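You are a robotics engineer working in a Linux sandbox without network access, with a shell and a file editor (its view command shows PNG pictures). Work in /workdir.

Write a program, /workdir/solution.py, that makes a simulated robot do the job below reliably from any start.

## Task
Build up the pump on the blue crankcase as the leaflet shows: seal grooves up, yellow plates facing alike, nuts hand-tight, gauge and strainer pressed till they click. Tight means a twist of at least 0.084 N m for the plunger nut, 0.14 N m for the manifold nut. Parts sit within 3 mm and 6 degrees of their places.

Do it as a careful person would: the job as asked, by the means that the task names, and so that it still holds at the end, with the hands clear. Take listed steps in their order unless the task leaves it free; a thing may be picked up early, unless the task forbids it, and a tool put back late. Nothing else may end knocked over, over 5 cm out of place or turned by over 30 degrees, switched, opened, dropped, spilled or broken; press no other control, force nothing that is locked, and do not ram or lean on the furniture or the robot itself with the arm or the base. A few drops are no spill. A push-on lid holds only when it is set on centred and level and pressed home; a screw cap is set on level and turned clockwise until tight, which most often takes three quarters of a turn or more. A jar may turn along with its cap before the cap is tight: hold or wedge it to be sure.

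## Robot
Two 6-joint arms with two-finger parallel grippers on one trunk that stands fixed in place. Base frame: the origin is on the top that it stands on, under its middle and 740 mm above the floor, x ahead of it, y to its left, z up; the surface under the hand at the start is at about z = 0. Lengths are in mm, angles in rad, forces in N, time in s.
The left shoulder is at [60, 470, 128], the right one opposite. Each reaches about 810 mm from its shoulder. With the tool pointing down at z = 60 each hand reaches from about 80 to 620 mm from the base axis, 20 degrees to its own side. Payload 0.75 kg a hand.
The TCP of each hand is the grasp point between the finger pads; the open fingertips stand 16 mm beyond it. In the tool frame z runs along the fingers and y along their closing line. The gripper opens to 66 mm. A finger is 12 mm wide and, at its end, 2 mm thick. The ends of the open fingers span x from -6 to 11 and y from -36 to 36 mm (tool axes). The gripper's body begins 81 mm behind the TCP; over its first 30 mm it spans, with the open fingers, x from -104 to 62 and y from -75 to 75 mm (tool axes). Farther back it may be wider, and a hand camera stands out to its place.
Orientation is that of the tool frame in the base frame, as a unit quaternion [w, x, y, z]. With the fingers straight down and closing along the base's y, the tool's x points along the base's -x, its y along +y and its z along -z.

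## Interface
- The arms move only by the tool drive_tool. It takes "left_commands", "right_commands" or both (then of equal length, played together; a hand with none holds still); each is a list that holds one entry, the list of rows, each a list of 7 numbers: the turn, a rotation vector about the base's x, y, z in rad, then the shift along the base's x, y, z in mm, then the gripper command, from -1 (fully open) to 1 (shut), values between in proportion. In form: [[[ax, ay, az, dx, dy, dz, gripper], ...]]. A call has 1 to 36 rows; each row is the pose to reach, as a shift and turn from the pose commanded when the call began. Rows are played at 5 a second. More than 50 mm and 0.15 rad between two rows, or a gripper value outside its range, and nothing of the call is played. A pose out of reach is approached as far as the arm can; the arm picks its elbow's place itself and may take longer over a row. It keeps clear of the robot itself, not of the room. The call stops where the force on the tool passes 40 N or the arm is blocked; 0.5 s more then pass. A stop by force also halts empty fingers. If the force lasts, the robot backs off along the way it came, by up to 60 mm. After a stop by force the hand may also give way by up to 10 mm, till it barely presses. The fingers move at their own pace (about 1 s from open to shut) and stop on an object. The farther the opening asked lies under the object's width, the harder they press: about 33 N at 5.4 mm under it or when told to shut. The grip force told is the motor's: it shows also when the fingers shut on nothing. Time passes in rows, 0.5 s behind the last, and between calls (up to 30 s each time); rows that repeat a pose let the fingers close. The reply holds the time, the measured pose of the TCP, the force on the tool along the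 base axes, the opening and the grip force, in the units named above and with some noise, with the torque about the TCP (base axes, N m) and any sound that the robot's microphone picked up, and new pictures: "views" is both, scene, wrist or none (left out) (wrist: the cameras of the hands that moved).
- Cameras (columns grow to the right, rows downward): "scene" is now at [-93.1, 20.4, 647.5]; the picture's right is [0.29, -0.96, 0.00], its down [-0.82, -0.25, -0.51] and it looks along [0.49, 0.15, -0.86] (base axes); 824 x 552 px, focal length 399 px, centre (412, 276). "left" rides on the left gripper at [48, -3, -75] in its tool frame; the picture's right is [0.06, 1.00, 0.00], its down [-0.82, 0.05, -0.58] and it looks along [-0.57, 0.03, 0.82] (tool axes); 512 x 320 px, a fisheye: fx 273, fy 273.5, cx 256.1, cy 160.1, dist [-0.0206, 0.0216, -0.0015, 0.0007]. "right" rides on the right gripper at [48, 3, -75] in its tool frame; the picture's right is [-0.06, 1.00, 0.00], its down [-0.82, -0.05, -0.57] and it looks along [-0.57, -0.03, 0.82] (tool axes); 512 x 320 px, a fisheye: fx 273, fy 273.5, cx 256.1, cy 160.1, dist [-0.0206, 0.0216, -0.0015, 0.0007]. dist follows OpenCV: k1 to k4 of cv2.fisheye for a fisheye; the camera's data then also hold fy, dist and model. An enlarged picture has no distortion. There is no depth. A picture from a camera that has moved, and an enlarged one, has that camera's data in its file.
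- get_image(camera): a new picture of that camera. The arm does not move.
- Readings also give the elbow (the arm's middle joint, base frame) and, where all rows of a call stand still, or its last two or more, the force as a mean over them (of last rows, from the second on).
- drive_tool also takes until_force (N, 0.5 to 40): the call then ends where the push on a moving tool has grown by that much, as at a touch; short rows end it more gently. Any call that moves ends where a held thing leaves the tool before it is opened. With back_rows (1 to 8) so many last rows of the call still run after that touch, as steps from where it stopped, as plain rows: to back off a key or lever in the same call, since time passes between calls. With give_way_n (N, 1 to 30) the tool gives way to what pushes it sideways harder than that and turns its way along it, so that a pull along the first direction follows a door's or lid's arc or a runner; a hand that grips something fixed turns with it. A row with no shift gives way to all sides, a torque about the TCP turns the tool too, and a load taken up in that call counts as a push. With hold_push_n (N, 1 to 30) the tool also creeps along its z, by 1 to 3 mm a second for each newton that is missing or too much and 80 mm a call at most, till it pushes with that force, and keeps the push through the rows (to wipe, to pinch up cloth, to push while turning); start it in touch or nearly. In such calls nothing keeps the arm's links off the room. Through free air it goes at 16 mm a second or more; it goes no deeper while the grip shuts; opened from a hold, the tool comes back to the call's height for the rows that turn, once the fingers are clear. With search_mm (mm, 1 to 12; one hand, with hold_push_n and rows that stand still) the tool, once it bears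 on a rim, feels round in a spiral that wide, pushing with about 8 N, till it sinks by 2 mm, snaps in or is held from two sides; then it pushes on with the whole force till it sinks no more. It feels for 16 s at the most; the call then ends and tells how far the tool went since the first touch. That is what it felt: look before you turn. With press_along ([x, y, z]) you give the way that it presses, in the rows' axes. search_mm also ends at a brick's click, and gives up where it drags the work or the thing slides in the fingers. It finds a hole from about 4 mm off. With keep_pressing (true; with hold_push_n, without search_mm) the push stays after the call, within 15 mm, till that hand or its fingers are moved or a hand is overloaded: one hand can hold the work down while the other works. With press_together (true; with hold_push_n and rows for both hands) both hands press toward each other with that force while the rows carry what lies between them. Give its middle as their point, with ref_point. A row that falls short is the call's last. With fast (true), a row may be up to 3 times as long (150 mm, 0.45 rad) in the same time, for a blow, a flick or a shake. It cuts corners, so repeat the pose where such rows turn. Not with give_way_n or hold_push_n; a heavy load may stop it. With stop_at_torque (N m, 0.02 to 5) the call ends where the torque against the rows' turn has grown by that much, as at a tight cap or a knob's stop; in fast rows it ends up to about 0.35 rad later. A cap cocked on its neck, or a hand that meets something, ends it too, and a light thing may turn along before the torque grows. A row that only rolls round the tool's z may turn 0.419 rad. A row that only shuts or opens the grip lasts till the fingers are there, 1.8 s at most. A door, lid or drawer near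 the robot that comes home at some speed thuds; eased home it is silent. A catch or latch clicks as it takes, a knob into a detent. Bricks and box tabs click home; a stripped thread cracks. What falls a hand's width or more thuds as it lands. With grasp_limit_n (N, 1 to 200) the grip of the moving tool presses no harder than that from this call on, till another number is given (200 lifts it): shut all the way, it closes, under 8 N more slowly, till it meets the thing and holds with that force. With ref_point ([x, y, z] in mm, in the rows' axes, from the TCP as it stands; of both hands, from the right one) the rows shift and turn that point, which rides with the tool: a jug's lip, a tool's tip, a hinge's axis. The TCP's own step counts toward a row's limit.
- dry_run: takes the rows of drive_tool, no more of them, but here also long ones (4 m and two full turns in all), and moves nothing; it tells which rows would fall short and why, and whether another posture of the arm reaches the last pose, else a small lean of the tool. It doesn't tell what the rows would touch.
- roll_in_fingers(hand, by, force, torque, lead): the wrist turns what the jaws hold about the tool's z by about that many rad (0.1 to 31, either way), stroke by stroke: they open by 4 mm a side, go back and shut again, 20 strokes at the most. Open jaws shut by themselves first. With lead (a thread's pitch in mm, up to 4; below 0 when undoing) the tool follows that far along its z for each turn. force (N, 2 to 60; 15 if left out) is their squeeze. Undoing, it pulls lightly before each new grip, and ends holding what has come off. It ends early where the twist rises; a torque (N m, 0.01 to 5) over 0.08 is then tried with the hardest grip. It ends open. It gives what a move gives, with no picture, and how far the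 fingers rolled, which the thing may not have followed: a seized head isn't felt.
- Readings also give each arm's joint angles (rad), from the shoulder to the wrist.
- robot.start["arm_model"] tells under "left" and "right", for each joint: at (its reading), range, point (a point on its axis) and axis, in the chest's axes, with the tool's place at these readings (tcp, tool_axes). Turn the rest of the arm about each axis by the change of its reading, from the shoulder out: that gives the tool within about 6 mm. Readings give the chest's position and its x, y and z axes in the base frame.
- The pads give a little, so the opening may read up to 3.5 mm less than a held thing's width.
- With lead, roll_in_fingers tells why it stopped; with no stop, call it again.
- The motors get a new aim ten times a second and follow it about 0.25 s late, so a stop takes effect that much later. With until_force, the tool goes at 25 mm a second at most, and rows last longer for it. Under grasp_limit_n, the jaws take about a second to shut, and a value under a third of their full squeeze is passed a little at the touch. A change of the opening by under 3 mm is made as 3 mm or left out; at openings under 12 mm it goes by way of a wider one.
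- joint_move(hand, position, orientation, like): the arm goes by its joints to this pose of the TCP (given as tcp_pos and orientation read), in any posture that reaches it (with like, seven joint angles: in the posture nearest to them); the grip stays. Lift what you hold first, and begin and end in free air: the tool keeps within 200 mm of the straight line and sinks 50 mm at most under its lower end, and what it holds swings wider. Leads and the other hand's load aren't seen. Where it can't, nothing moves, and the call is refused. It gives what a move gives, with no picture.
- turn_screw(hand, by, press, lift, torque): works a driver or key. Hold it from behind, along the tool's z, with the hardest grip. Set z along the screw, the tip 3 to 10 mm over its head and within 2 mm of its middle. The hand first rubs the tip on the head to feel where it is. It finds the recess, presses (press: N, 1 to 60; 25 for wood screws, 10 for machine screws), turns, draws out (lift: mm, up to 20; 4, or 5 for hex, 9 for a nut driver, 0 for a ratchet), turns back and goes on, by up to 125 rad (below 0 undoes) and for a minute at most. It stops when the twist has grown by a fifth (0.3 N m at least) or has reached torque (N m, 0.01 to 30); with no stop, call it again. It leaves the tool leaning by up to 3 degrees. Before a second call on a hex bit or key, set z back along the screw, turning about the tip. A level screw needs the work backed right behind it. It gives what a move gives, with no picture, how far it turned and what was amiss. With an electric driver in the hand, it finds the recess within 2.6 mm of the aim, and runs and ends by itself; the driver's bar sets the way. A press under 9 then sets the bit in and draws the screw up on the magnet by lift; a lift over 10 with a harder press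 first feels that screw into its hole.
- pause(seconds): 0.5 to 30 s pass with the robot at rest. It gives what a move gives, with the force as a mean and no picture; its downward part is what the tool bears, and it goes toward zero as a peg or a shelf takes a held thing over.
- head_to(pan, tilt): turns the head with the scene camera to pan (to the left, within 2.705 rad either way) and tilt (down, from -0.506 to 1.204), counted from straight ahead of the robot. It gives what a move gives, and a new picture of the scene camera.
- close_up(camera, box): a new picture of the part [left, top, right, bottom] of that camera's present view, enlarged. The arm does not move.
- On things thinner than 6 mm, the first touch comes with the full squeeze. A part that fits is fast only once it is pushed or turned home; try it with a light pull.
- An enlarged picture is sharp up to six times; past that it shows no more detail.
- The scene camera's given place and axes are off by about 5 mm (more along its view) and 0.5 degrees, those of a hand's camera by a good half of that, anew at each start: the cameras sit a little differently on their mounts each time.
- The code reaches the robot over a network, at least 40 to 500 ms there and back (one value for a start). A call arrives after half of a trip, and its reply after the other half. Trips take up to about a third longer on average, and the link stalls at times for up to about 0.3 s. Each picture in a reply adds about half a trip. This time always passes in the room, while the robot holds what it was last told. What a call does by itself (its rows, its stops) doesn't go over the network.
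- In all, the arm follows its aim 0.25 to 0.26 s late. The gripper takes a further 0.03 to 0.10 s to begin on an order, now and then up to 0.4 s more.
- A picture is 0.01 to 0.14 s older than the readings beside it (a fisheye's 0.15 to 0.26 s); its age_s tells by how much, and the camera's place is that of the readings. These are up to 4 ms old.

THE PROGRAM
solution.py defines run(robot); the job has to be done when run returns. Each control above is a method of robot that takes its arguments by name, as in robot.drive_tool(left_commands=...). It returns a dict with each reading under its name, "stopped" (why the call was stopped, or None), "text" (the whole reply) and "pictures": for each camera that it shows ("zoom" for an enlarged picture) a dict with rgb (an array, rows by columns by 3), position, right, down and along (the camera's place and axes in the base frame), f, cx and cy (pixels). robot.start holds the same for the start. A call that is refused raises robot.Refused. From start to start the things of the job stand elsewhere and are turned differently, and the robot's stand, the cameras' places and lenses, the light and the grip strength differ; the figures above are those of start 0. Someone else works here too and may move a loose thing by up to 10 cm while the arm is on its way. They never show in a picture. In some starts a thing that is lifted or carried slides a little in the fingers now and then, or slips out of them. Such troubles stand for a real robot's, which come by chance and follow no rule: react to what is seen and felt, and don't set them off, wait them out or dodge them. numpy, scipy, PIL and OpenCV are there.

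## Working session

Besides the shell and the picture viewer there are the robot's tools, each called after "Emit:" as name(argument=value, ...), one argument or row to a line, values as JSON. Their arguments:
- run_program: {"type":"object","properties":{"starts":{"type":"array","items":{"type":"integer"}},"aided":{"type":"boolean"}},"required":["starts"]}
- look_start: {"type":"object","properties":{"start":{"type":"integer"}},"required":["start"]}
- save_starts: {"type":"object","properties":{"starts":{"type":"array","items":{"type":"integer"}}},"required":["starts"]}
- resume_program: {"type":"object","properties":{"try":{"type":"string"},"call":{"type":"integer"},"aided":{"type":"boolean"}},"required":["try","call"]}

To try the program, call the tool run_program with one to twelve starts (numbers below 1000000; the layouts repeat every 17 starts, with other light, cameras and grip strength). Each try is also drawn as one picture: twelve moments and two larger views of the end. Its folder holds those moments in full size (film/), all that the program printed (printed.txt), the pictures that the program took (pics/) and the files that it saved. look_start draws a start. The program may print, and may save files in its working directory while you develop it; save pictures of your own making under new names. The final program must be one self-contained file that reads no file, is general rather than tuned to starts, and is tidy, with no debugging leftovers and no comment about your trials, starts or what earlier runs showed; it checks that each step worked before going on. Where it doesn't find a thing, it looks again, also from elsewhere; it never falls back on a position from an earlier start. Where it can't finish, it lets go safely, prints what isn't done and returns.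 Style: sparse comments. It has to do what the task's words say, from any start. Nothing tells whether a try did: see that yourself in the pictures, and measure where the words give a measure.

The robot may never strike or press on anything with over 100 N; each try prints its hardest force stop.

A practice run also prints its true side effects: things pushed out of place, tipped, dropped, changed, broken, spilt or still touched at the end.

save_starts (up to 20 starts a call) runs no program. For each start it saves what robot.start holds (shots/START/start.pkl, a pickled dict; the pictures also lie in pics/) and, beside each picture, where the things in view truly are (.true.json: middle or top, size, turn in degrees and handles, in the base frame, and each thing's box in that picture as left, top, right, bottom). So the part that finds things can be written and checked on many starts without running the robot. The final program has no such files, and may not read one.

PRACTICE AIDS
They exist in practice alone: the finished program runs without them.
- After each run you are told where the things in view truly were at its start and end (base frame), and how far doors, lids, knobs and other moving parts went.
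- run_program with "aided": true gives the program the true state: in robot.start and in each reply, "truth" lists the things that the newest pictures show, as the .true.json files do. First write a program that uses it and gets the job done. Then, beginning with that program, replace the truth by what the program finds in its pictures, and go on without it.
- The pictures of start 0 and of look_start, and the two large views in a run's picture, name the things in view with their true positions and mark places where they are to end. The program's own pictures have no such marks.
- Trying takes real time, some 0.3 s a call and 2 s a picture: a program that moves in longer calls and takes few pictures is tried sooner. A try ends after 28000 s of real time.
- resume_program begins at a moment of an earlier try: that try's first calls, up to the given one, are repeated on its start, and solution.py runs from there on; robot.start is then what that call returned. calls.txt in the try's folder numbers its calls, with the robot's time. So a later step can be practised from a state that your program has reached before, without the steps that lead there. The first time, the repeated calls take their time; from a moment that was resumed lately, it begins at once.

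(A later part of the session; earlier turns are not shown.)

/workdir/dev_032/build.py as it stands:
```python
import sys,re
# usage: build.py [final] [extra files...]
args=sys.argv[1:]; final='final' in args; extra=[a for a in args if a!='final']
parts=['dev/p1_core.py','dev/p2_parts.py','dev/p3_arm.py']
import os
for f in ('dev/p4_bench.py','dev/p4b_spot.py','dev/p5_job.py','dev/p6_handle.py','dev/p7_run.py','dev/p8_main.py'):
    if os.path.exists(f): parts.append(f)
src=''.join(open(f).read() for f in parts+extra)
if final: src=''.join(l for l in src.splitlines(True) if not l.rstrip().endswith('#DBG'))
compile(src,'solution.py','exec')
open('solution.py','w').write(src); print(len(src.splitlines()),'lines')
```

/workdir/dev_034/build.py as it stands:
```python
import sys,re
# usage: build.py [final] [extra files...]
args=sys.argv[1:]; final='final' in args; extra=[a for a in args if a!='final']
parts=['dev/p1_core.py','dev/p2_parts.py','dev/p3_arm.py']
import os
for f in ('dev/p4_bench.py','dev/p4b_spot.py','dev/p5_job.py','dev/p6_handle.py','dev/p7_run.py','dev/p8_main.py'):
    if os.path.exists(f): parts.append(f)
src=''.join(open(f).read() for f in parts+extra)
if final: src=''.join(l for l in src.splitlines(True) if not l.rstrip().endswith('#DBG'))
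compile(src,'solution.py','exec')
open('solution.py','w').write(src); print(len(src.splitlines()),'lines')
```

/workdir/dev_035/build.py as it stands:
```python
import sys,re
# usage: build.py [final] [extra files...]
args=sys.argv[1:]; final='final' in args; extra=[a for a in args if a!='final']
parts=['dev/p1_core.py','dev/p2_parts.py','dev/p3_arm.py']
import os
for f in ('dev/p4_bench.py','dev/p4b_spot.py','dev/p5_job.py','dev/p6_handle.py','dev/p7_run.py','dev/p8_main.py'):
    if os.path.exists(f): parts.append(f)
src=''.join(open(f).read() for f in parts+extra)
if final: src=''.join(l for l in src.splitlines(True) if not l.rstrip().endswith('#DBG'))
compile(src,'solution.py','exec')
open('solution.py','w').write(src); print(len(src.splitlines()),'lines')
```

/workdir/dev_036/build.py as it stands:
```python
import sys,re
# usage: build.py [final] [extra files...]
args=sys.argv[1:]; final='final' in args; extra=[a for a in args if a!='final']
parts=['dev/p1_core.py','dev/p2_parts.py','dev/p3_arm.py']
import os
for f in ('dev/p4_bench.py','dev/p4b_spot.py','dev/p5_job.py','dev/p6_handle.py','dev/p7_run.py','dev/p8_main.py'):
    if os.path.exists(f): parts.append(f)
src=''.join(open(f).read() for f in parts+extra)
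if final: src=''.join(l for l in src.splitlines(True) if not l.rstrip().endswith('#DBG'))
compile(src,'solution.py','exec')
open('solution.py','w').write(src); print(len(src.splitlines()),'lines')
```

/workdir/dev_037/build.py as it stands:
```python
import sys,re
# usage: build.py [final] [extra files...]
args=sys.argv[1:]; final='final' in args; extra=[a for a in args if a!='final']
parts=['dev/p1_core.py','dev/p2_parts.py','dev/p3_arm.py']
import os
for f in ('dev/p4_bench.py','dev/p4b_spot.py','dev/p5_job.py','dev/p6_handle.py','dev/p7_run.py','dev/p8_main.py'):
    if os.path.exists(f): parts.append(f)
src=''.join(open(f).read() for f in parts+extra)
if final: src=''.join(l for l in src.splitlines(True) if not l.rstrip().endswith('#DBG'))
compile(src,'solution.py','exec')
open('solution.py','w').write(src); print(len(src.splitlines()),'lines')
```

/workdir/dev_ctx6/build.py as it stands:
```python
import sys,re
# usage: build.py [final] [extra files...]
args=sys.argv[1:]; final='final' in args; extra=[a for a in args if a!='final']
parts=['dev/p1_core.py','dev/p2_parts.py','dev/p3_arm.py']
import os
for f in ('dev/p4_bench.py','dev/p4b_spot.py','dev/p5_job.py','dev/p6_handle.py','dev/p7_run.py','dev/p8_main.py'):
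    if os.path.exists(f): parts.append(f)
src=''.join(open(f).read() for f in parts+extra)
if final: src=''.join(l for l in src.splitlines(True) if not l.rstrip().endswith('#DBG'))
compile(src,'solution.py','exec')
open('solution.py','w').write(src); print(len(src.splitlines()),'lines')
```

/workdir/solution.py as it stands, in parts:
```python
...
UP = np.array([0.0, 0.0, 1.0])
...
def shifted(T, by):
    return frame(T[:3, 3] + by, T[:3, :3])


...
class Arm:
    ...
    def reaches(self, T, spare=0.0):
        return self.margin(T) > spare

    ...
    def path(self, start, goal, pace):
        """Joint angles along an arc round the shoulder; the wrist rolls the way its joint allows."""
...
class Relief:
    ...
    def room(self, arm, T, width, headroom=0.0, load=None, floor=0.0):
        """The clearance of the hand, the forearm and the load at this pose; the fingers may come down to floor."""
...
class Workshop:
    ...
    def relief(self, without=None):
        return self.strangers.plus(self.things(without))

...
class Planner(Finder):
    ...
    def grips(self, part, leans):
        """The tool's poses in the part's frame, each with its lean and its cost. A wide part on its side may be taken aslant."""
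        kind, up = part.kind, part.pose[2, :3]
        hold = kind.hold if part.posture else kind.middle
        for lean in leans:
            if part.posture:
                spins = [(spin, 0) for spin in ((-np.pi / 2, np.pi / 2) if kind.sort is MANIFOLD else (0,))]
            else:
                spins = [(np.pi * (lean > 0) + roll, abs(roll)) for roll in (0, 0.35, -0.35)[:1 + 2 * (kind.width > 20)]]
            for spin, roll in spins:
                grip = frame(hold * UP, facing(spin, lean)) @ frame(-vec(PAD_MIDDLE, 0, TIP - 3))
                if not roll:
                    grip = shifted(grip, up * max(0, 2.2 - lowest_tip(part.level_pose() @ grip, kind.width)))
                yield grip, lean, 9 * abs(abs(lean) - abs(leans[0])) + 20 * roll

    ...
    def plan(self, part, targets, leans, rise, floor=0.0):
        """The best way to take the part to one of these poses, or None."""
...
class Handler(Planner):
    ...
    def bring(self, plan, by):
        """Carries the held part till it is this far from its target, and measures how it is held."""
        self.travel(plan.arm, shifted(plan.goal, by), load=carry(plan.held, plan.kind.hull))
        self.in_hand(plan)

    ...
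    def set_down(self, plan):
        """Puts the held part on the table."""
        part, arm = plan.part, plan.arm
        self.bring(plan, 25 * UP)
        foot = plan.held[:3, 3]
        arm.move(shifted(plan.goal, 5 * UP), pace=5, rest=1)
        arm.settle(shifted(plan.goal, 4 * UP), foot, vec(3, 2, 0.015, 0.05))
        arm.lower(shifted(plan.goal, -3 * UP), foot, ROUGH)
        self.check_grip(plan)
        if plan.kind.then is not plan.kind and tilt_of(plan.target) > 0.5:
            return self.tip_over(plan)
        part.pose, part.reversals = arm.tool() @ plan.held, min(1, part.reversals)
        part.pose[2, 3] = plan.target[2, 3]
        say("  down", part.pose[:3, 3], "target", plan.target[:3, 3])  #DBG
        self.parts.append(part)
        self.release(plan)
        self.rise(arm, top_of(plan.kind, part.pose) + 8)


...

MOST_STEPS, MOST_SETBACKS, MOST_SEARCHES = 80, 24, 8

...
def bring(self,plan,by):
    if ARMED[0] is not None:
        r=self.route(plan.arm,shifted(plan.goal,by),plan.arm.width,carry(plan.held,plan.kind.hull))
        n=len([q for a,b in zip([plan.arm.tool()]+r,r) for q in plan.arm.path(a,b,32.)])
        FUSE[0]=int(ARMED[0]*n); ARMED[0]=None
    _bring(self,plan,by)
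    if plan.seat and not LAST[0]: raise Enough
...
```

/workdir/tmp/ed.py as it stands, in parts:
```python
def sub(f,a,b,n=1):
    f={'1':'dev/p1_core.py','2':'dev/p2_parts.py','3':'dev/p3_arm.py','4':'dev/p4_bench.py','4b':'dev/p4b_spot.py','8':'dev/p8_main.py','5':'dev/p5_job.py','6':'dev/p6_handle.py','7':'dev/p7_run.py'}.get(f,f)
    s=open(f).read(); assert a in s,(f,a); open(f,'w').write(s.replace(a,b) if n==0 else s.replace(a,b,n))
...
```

```bash
cd /workdir && cat tmp/ed.py && python - <<'E'
import sys; sys.path.insert(0,'tmp')
from ed import *
sub('6','''        part, arm = plan.part, plan.arm
        self.bring(plan, 25 * UP)
        foot = plan.held[:3, 3]
''','''        part, arm, gripped = plan.part, plan.arm, plan.held
        self.bring(plan, 25 * UP)
        if self.relief().room(arm, shifted(plan.goal, 3 * UP), arm.width) < -self.boldness or not arm.reaches(plan.goal):
            plan.held = gripped   # it has swung in the fingers, and the table will right it
        foot = plan.held[:3, 3]
''')
sub('6','''                yield grip, lean, 9 * abs(abs(lean) - abs(leans[0])) + 20 * roll''','''                yield grip, lean, (9 if kind.sort is kind else 20) * abs(abs(lean) - abs(leans[0])) + 20 * roll''')
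sub('8','80, 24, 8','80, 24, 12')
E
python dev/build.py final && python -m py_compile solution.py && awk 'length>140' solution.py | wc -l; grep -n ' $' solution.py | head; grep -n -i 'say(\|keep(\|DBG\|truth\|start [0-9]' solution.py; python -m pyflakes solution.py 2>/dev/null; sed -n 1,400p solution.py
```

```text
def sub(f,a,b,n=1):
    f={'1':'dev/p1_core.py','2':'dev/p2_parts.py','3':'dev/p3_arm.py','4':'dev/p4_bench.py','4b':'dev/p4b_spot.py','8':'dev/p8_main.py','5':'dev/p5_job.py','6':'dev/p6_handle.py','7':'dev/p7_run.py'}.get(f,f)
    s=open(f).read(); assert a in s,(f,a); open(f,'w').write(s.replace(a,b) if n==0 else s.replace(a,b,n))
def between(f,a,b,new):
    f={'1':'dev/p1_core.py','2':'dev/p2_parts.py','3':'dev/p3_arm.py','4':'dev/p4_bench.py','4b':'dev/p4b_spot.py','8':'dev/p8_main.py','5':'dev/p5_job.py','6':'dev/p6_handle.py','7':'dev/p7_run.py'}.get(f,f)
    s=open(f).read(); i=s.index(a); j=s.index(b,i) if b else len(s); open(f,'w').write(s[:i]+new+s[j:])
2188 lines
0
"""Builds the plunger pump on the blue crankcase. Lengths in mm, angles in rad."""
import itertools
import re

import cv2
import numpy as np
from scipy.spatial.transform import Rotation

UP = np.array([0.0, 0.0, 1.0])
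SPINS = np.arange(24) * np.pi / 12


class Trouble(Exception):
    """A step did not work."""


# ---------------------------------------------------------------- frames

def vec(*values):
    return np.array(values, float)


def norm(v):
    return float(np.linalg.norm(v))


def unit(v):
    return v / (norm(v) + 1e-18)


def wrap(angle, period=2 * np.pi):
    return (angle + period / 2) % period - period / 2


def rot_x(a):
    return np.array([[1, 0, 0], [0, np.cos(a), -np.sin(a)], [0, np.sin(a), np.cos(a)]])


def rot_y(a):
    return np.array([[np.cos(a), 0, np.sin(a)], [0, 1, 0], [-np.sin(a), 0, np.cos(a)]])


def rot_z(a):
    return np.array([[np.cos(a), -np.sin(a), 0], [np.sin(a), np.cos(a), 0], [0, 0, 1]])


def turn(w):
    return cv2.Rodrigues(np.array(w, float))[0]


def turn_of(R):
    axis, cosine = vec(R[2, 1] - R[1, 2], R[0, 2] - R[2, 0], R[1, 0] - R[0, 1]) / 2, (np.trace(R) - 1) / 2
    return unit(axis) * np.arctan2(norm(axis), cosine) if cosine > -0.9 else Rotation.from_matrix(R).as_rotvec()


def turn_onto(a, b):
    """The least rotation that takes direction a to direction b."""
    axis = np.cross(a, b)
    return turn(unit(axis) * np.arctan2(norm(axis), a @ b))


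def frame(p=(0, 0, 0), R=np.eye(3)):
    T = np.eye(4)
    T[:3, :3], T[:3, 3] = R, p
    return T


def inv(T):
    return frame(-T[:3, :3].T @ T[:3, 3], T[:3, :3].T)


def carry(T, points):
    return np.asarray(points, float) @ T[:3, :3].T + T[:3, 3]


def shifted(T, by):
    return frame(T[:3, 3] + by, T[:3, :3])


def spun(pose, angles):
    return [pose @ frame(R=rot_z(angle)) for angle in angles]


def nudge(x):
    return frame(x[:3], turn(x[3:]))


def nudge_of(T):
    return np.r_[T[:3, 3], turn_of(T[:3, :3])]


def yaw_of(T):
    return float(np.arctan2(T[1, 0], T[0, 0]))


def tilt_of(T):
    return float(np.arccos(np.clip(T[2, 2], -1, 1)))


def facing(yaw, pitch=0.0, roll=0.0):
    """Tool axes with the fingers down and the camera looking along yaw; pitch lowers the camera's side."""
    return rot_z(yaw) @ np.diag([-1.0, 1.0, -1.0]) @ rot_y(-pitch) @ rot_x(roll)


# ---------------------------------------------------------------- shapes

class Shape:
    """Edges to look for, and the solids that may hide them."""

    def __init__(self):
        self.points, self.tangents = np.zeros((0, 3)), np.zeros((0, 3))
        self.posts, self.blocks, self.domes = [], [], []

    def add(self, points, tangents):
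        self.points, self.tangents = np.vstack([self.points, points]), np.vstack([self.tangents, tangents])
        return self

    def ring(self, r, z, at=(0, 0), count=36):
        a = (np.arange(count) + 0.5) * 2 * np.pi / count
        c, s = np.cos(a), np.sin(a)
        return self.add(np.c_[at[0] + r * c, at[1] + r * s, z + 0 * a], np.c_[-s, c, 0 * a])

    def line(self, a, b, gap=4.0):
        a, b = np.array(a, float), np.array(b, float)
        count = max(2, round(norm(b - a) / gap))
        t = (np.arange(count)[:, None] + 0.5) / count
        return self.add(a + (b - a) * t, np.tile(unit(b - a), (count, 1)))

    def outline(self, half_x, half_y, z, corner, gap=4.0):
        for s in (-1, 1):
            self.line((s * half_x, corner - half_y, z), (s * half_x, half_y - corner, z), gap)
            self.line((corner - half_x, s * half_y, z), (half_x - corner, s * half_y, z), gap)
        return self

    def post(self, r, z0, z1, at=(0, 0), sides=0):
        """An upright cylinder; sides is the number of edge points on each flank."""
        self.posts.append((at[0], at[1], r, z0, z1, sides))
        return self

    def hexagon(self, across, z0, z1):
        """A prism with flats toward +y and -y."""
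        corners = [across / np.sqrt(3) * vec(np.cos(a), np.sin(a), 0) for a in np.arange(7) * np.pi / 3]
        for a, b in zip(corners, corners[1:]):
            self.line(a + z0 * UP, b + z0 * UP, across / 9).line(a + z0 * UP, a + (z1 - 0.7) * UP, (z1 - z0) / 5)
            self.line(a + (z1 - 0.35) * UP, b + (z1 - 0.35) * UP, across / 9)
        return self.post(across / 2, z0, z1 - 0.5)

    def dome(self, r, z, rise):
        self.domes.append((r, z, rise))
        return self.post(0.85 * r, z, z + 0.5 * rise).post(0.5 * r, z, z + 0.85 * rise)

    def block(self, low, high):
        self.blocks.append((np.array(low, float), np.array(high, float)))
        return self

    def join(self, other, at=(0, 0, 0), edges=True):
        if edges:
            self.add(other.points + at, other.tangents)
        for x, y, r, z0, z1, sides in other.posts:
            self.post(r, z0 + at[2], z1 + at[2], (x + at[0], y + at[1]), sides * edges)
        for low, high in other.blocks:
            self.block(low + at, high + at)
        return self

    def squashed(self, scale):
        """Pressed along y to this share of its width, and bulging along x."""
        shape, stretch = Shape(), vec(1.25 - 0.25 * scale, scale, 1)
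        shape.posts = [(x, y, r * scale, *rest) for x, y, r, *rest in self.posts]
        return shape.add(self.points * stretch, self.tangents * stretch)

    def clearance(self, points):
        """The least level distance from the points to the posts that stand higher than they are."""
        return min(np.min(np.hypot(points[:, 0] - x, points[:, 1] - y) - r, where=points[:, 2] < z1, initial=np.inf)
                   for x, y, r, _, z1, _ in self.posts)

    def hides(self, points, eye, slack=0.25):
        ray = eye - points + 1e-9
        hidden = np.zeros(len(points), bool)
        a = (ray[:, :2] ** 2).sum(1)
        for x, y, r, z0, z1, _ in self.posts:
            off = points[:, :2] - (x, y)
            b = (off * ray[:, :2]).sum(1)
            d = b * b - a * ((off ** 2).sum(1) - (r - slack) ** 2)
            root = np.sqrt(np.maximum(d, 0))
            t0, t1 = (z0 + slack - points[:, 2]) / ray[:, 2], (z1 - slack - points[:, 2]) / ray[:, 2]
            enter = np.maximum(np.maximum((-b - root) / a, np.minimum(t0, t1)), 0)
            hidden |= (d > 0) & (np.minimum(np.minimum((root - b) / a, np.maximum(t0, t1)), 1) > enter)
        for low, high in self.blocks:
            t0, t1 = (low + slack - points) / ray, (high - slack - points) / ray
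            hidden |= np.minimum(np.maximum(t0, t1).min(1), 1) > np.maximum(np.minimum(t0, t1).max(1), 0)
        return hidden

    def edges(self, eye):
        points, tangents = [self.points], [self.tangents]
        for x, y, r, z0, z1, sides in self.posts:
            away = np.hypot(eye[0] - x, eye[1] - y)
            if sides and away > 1.5 * r:
                for s in (-1, 1):
                    a = np.arctan2(eye[1] - y, eye[0] - x) + s * np.arccos(r / away)
                    z = z0 + (z1 - z0) * (np.arange(sides) + 0.5) / sides
                    points.append(np.c_[x + r * np.cos(a) + 0 * z, y + r * np.sin(a) + 0 * z, z])
                    tangents.append(np.tile(UP, (sides, 1)))
        for r, z, rise in self.domes:
            way = unit((eye - z * UP) / (r, r, rise))
            side = unit(np.cross(way, UP))
            a = np.linspace(0.25, np.pi - 0.25, 14)[:, None]
            points.append((np.cos(a) * side + np.sin(a) * np.cross(side, way)) * (r, r, rise) + z * UP)
            tangents.append((np.cos(a) * np.cross(side, way) - np.sin(a) * side) * (r, r, rise))
        points, tangents = np.vstack(points), np.vstack(tangents)
        seen = ~self.hides(points, eye)
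        return points[seen], tangents[seen]


def solids(shape, pose):
    """For each solid of a shape, the corners of its foot and of its top."""
    circle = np.c_[np.cos(np.arange(16) * np.pi / 8), np.sin(np.arange(16) * np.pi / 8)]
    outlines = [(circle * r + (x, y), z0, z1) for x, y, r, z0, z1, _ in shape.posts]
    outlines += [(np.array([(a[0], b[1]) for a in (low, high) for b in (low, high)]), low[2], high[2])
                 for low, high in shape.blocks]
    return [carry(pose, [(x, y, z) for x, y in outline for z in (z0, z1)]) for outline, z0, z1 in outlines]


# ---------------------------------------------------------------- pictures

def picture_pose(picture):
    u, _, v = np.linalg.svd(np.array([picture["right"], picture["down"], picture["along"]], float).T)
    return frame(picture["position"], u @ v)


def pick_up(image, uv):
    uv = np.atleast_2d(uv).astype(np.float32)
    flat = uv[None] if uv.ndim == 2 else uv
    out = cv2.remap(image, flat[..., 0], flat[..., 1], cv2.INTER_LINEAR, borderMode=cv2.BORDER_REPLICATE)
    return out[0] if uv.ndim == 2 else out


def direction_field(image, floor=0.02):
    """Per pixel, the doubled edge direction, of length near 1 on a clear edge."""
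    gx, gy = cv2.Sobel(image, -1, 1, 0) / 8, cv2.Sobel(image, -1, 0, 1) / 8
    xx, xy, yy = (gx * gx).sum(2), (gx * gy).sum(2), (gy * gy).sum(2)
    scale = xx + yy + floor ** 2
    return (xx - yy) / scale, 2 * xy / scale


class Fit:
    def __init__(self, pose, information, share, count):
        self.pose, self.information, self.share, self.count = pose, information, share, count
        self.merit = count * share ** 3


class View:
    """An undistorted picture and the pose of its camera."""

    def __init__(self, picture, pose=None, scale=1.0):
        self.rgb = cv2.resize(np.ascontiguousarray(picture["rgb"][..., :3]), None, fx=scale, fy=scale, interpolation=cv2.INTER_AREA)
        self.f, self.centre = scale * picture["f"], scale * vec(picture["cx"], picture["cy"]) - 0.5
        self.pose = picture_pose(picture) if pose is None else pose
        self.image = cv2.GaussianBlur(np.sqrt(self.rgb.astype(np.float32) / 255), (0, 0), 0.7)
        self.open = np.zeros(self.rgb.shape[:2], np.float32)
        self.open[3:-3, 3:-3] = 1
        self.fields = {}

    @property
    def eye(self):
        return self.pose[:3, 3]

    def pixels(self, local):
        return self.f * local[..., :2] / np.maximum(local[..., 2:], 1e-3) + self.centre

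    def project(self, points):
        return self.pixels(carry(inv(self.pose), points))

    def onto(self, uv, z):
        ray = self.pose[:3, :3] @ np.r_[(np.asarray(uv) - self.centre) / self.f, 1]
        return self.eye + ray * (z - self.eye[2]) / ray[2]

    def shows(self, uv):
        return pick_up(self.open, uv) > 0.99

    def cover(self, points, margin=3):
        """Marks the hull of these points as hidden."""
        uv = np.clip(self.project(points), -1e4, 1e4).astype(np.int32)
        hull = cv2.convexHull(uv)
        cv2.fillConvexPoly(self.open, hull, 0)
        cv2.polylines(self.open, [hull], True, 0, 2 * margin)
        self.fields = {}

    def from_above(self, image, low, size, z, cell):
        """The image as it falls on the plane z; rows run along y, columns along x."""
        K = np.array([[self.f, 0, self.centre[0]], [0, self.f, self.centre[1]], [0, 0, 1]])
        H = K @ inv(self.pose)[:3] @ np.array([[cell, 0, low[0]], [0, cell, low[1]], [0, 0, z], [0, 0, 1]])
        return cv2.warpPerspective(image, H, tuple(int(s) for s in size), flags=cv2.INTER_LINEAR | cv2.WARP_INVERSE_MAP)

    def tints(self, table=None):
        """Per pixel, how much redder, yellower and brighter than the wood it is; table marks where wood is expected."""
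        log = np.log(cv2.GaussianBlur(self.image, (0, 0), 0.5) + 0.02)
        tints = np.dstack([log[..., 0] - log[..., 1], log[..., 1] - log[..., 2], log.mean(2)])
        sample = tints[::3, ::3][(self.open if table is None else table)[::3, ::3] > 0]
        warm = sample[(sample[:, 0] > 0.02) & (sample[:, 1] > 0.07) & (sample[:, 2] > -0.8)]
        return self.without_tape(tints - np.median(warm if len(warm) > 50 else tints.reshape(-1, 3), axis=0))

    def without_tape(self, tints):
        """Makes long yellow strips look like wood. What touches them and is redder or greener stays."""
        green = tints[..., 0] < -0.2
        _, labels, boxes, _ = cv2.connectedComponentsWithStats(np.uint8((tints[..., 1] > 0.06) & ~green))
        scale, lengths = self.f / self.eye[2], np.hypot(boxes[:, 2], boxes[:, 3])
        for label in np.nonzero((lengths > 60 * scale) & (boxes[:, 4] < 22 * scale * lengths))[0]:
            strip = labels == label
            redder = tints[..., 0] > np.median(tints[strip, 0]) + 0.03
            tints[(cv2.dilate(np.uint8(strip), np.ones((3, 3))) > 0) & ~redder & ~green & bool(label)] = 0
        return tints

    def trace(self, shape, pose):
        """The shape's visible edge points, their pixels and the edge normals there."""
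        to_camera = inv(self.pose) @ pose
        points, tangents = shape.edges(inv(to_camera)[:3, 3])
        uv = self.pixels(carry(to_camera, points))
        along = self.pixels(carry(to_camera, points + 0.01 * tangents)) - uv
        along /= np.linalg.norm(along, axis=1, keepdims=True) + 1e-12
        return points, uv, np.c_[-along[:, 1], along[:, 0]]

    def search(self, shape, pose, radius, plane=None):
        """Slides the shape by up to radius mm, square to plane or to the view, to where its edges match best."""
        points, uv, normals = self.trace(shape, pose)
        depth = carry(inv(self.pose) @ pose, points)[:, 2].mean()
        shrink = 1.25 ** max(0, round(np.log(self.f / depth / 1.5) / np.log(1.25)))
        size = (np.array(self.rgb.shape[1::-1]) / shrink).astype(int)
        scale = size / np.array(self.rgb.shape[1::-1])
        r = int(radius * self.f / depth / shrink) + 1
        if shrink not in self.fields:
            small = cv2.GaussianBlur(cv2.resize(self.image, size, interpolation=cv2.INTER_AREA), (0, 0), 0.7)
            clear = cv2.resize(self.open, size, interpolation=cv2.INTER_AREA)
            self.fields[shrink] = [cv2.GaussianBlur(field, (0, 0), 0.8) * clear for field in direction_field(small)]
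        fields = [cv2.copyMakeBorder(field, *[2 * r + 2] * 4, cv2.BORDER_CONSTANT) for field in self.fields[shrink]]
        votes = np.zeros((2 * r + 1, 2 * r + 1), np.float32)
        for (u, v), (x, y) in zip(np.round((uv + 0.5) * scale - 0.5).astype(int) + r + 2, normals):
            if 0 <= u < fields[0].shape[1] - 2 * r and 0 <= v < fields[0].shape[0] - 2 * r:
                window = np.s_[v:v + 2 * r + 1, u:u + 2 * r + 1]
                votes += (x * x - y * y) * fields[0][window] + 2 * x * y * fields[1][window]
        row, column = np.unravel_index(votes.argmax(), votes.shape)
        slide = np.r_[(vec(column, row) - r) / scale * depth / self.f, 0]
        slide, sight = self.pose[:3, :3] @ slide, carry(pose, points).mean(0) - self.eye
        return shifted(pose, slide if plane is None else slide - (sight + slide) * (slide @ plane) / ((sight + slide) @ plane))

    def nearest_edges(self, uv, normals, reach):
        steps = np.arange(-reach - 1, reach + 1.01, 0.5)
        line = uv[:, None] + steps[None, :, None] * normals[:, None]
        across = normals[:, None, ::-1] * (1.5, -1.5)
        profile = sum(pick_up(self.image, line + k * across) for k in (-1, 0, 1)) / 3
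        slope, steps = np.linalg.norm(profile[:, 2:] - profile[:, :-2], axis=2), steps[1:-1]
        peak = (slope[:, 1:-1] > slope[:, 2:]) & (slope[:, 1:-1] >= slope[:, :-2])
        merit = peak * np.minimum(slope[:, 1:-1], 0.07) * np.exp(-0.5 * (steps[1:-1] / (0.7 * reach)) ** 2)
        k, i = np.arange(len(uv)), merit.argmax(1) + 1
        a, b, c = slope[k, i - 1], slope[k, i], slope[k, i + 1]
        offset = steps[i] + 0.25 * (a - c) / np.minimum(a - 2 * b + c, -1e-6)
        strength = np.clip((b - 0.012) / 0.03, 0, 1) * (merit.max(1) > 0)
        return np.where(strength > 0, offset, 0), strength

    def fit(self, shape, pose, spread, prior=None, reaches=(8, 5, 3, 2)):
        """Moves the pose till the shape's edges lie on the picture's; spread is the doubt about prior."""
        prior = pose if prior is None else prior
        stiffness = np.diag(1 / np.array(spread, float) ** 2)
        for reach in reaches:
            points, uv, normals = self.trace(shape, pose)
            keep = self.shows(uv) if len(uv) else []
            if np.sum(keep) < 6:
                return Fit(pose, np.zeros((6, 6)), 0.0, 0)
            points, uv, normals = points[keep], uv[keep], normals[keep]
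            offset, strength = self.nearest_edges(uv, normals, reach)
            goal, soft = (uv * normals).sum(1) + offset, max(0.6, reach / 4)
            for step in range(5):
                to_camera = inv(self.pose) @ pose
                local = carry(to_camera, points)
                miss = goal - (self.pixels(local) * normals).sum(1)
                pull = np.c_[normals, -(normals * local[:, :2]).sum(1) / local[:, 2]] * self.f / local[:, 2:]
                pull = pull @ to_camera[:3, :3]
                J = np.c_[pull, np.cross(points, pull)]
                weight = strength / (1 + (miss / (soft * max(1, 3 - step))) ** 2) / (2 * soft) ** 2
                information = J.T @ (J * weight[:, None])
                gradient = J.T @ (weight * miss) + stiffness @ nudge_of(inv(pose) @ prior)
                pose = pose @ nudge(np.linalg.solve(information + stiffness, gradient))
        matched = strength * (np.abs(miss) < 1.2)
        return Fit(pose, information, float(matched.mean()), float(matched.sum()))

    def best_fit(self, shape, poses, spread):
        fits = [self.fit(shape, pose, spread, reaches=(14, 10, 6, 4, 3, 2)) for pose in poses]
        return max(fits, key=lambda fit: fit.count)

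    def locate(self, shape, pose, radius, spread, turns=(0,), enough=0.7, plane=None):
        """Search and fit, from the pose turned (about plane or the view) by each of turns till one fits well."""
        best = None
        for angle in turns:
            axis = unit(pose[:3, 3] - self.eye) if plane is None else plane
            start = frame(pose[:3, 3], turn(angle * axis) @ pose[:3, :3])
            fit = self.fit(shape, self.search(shape, start, radius, plane), spread, reaches=(14, 10, 6, 4, 3, 2))
            best = fit if best is None or fit.count > best.count else best
            if best.share > enough:
                break
        return best
```

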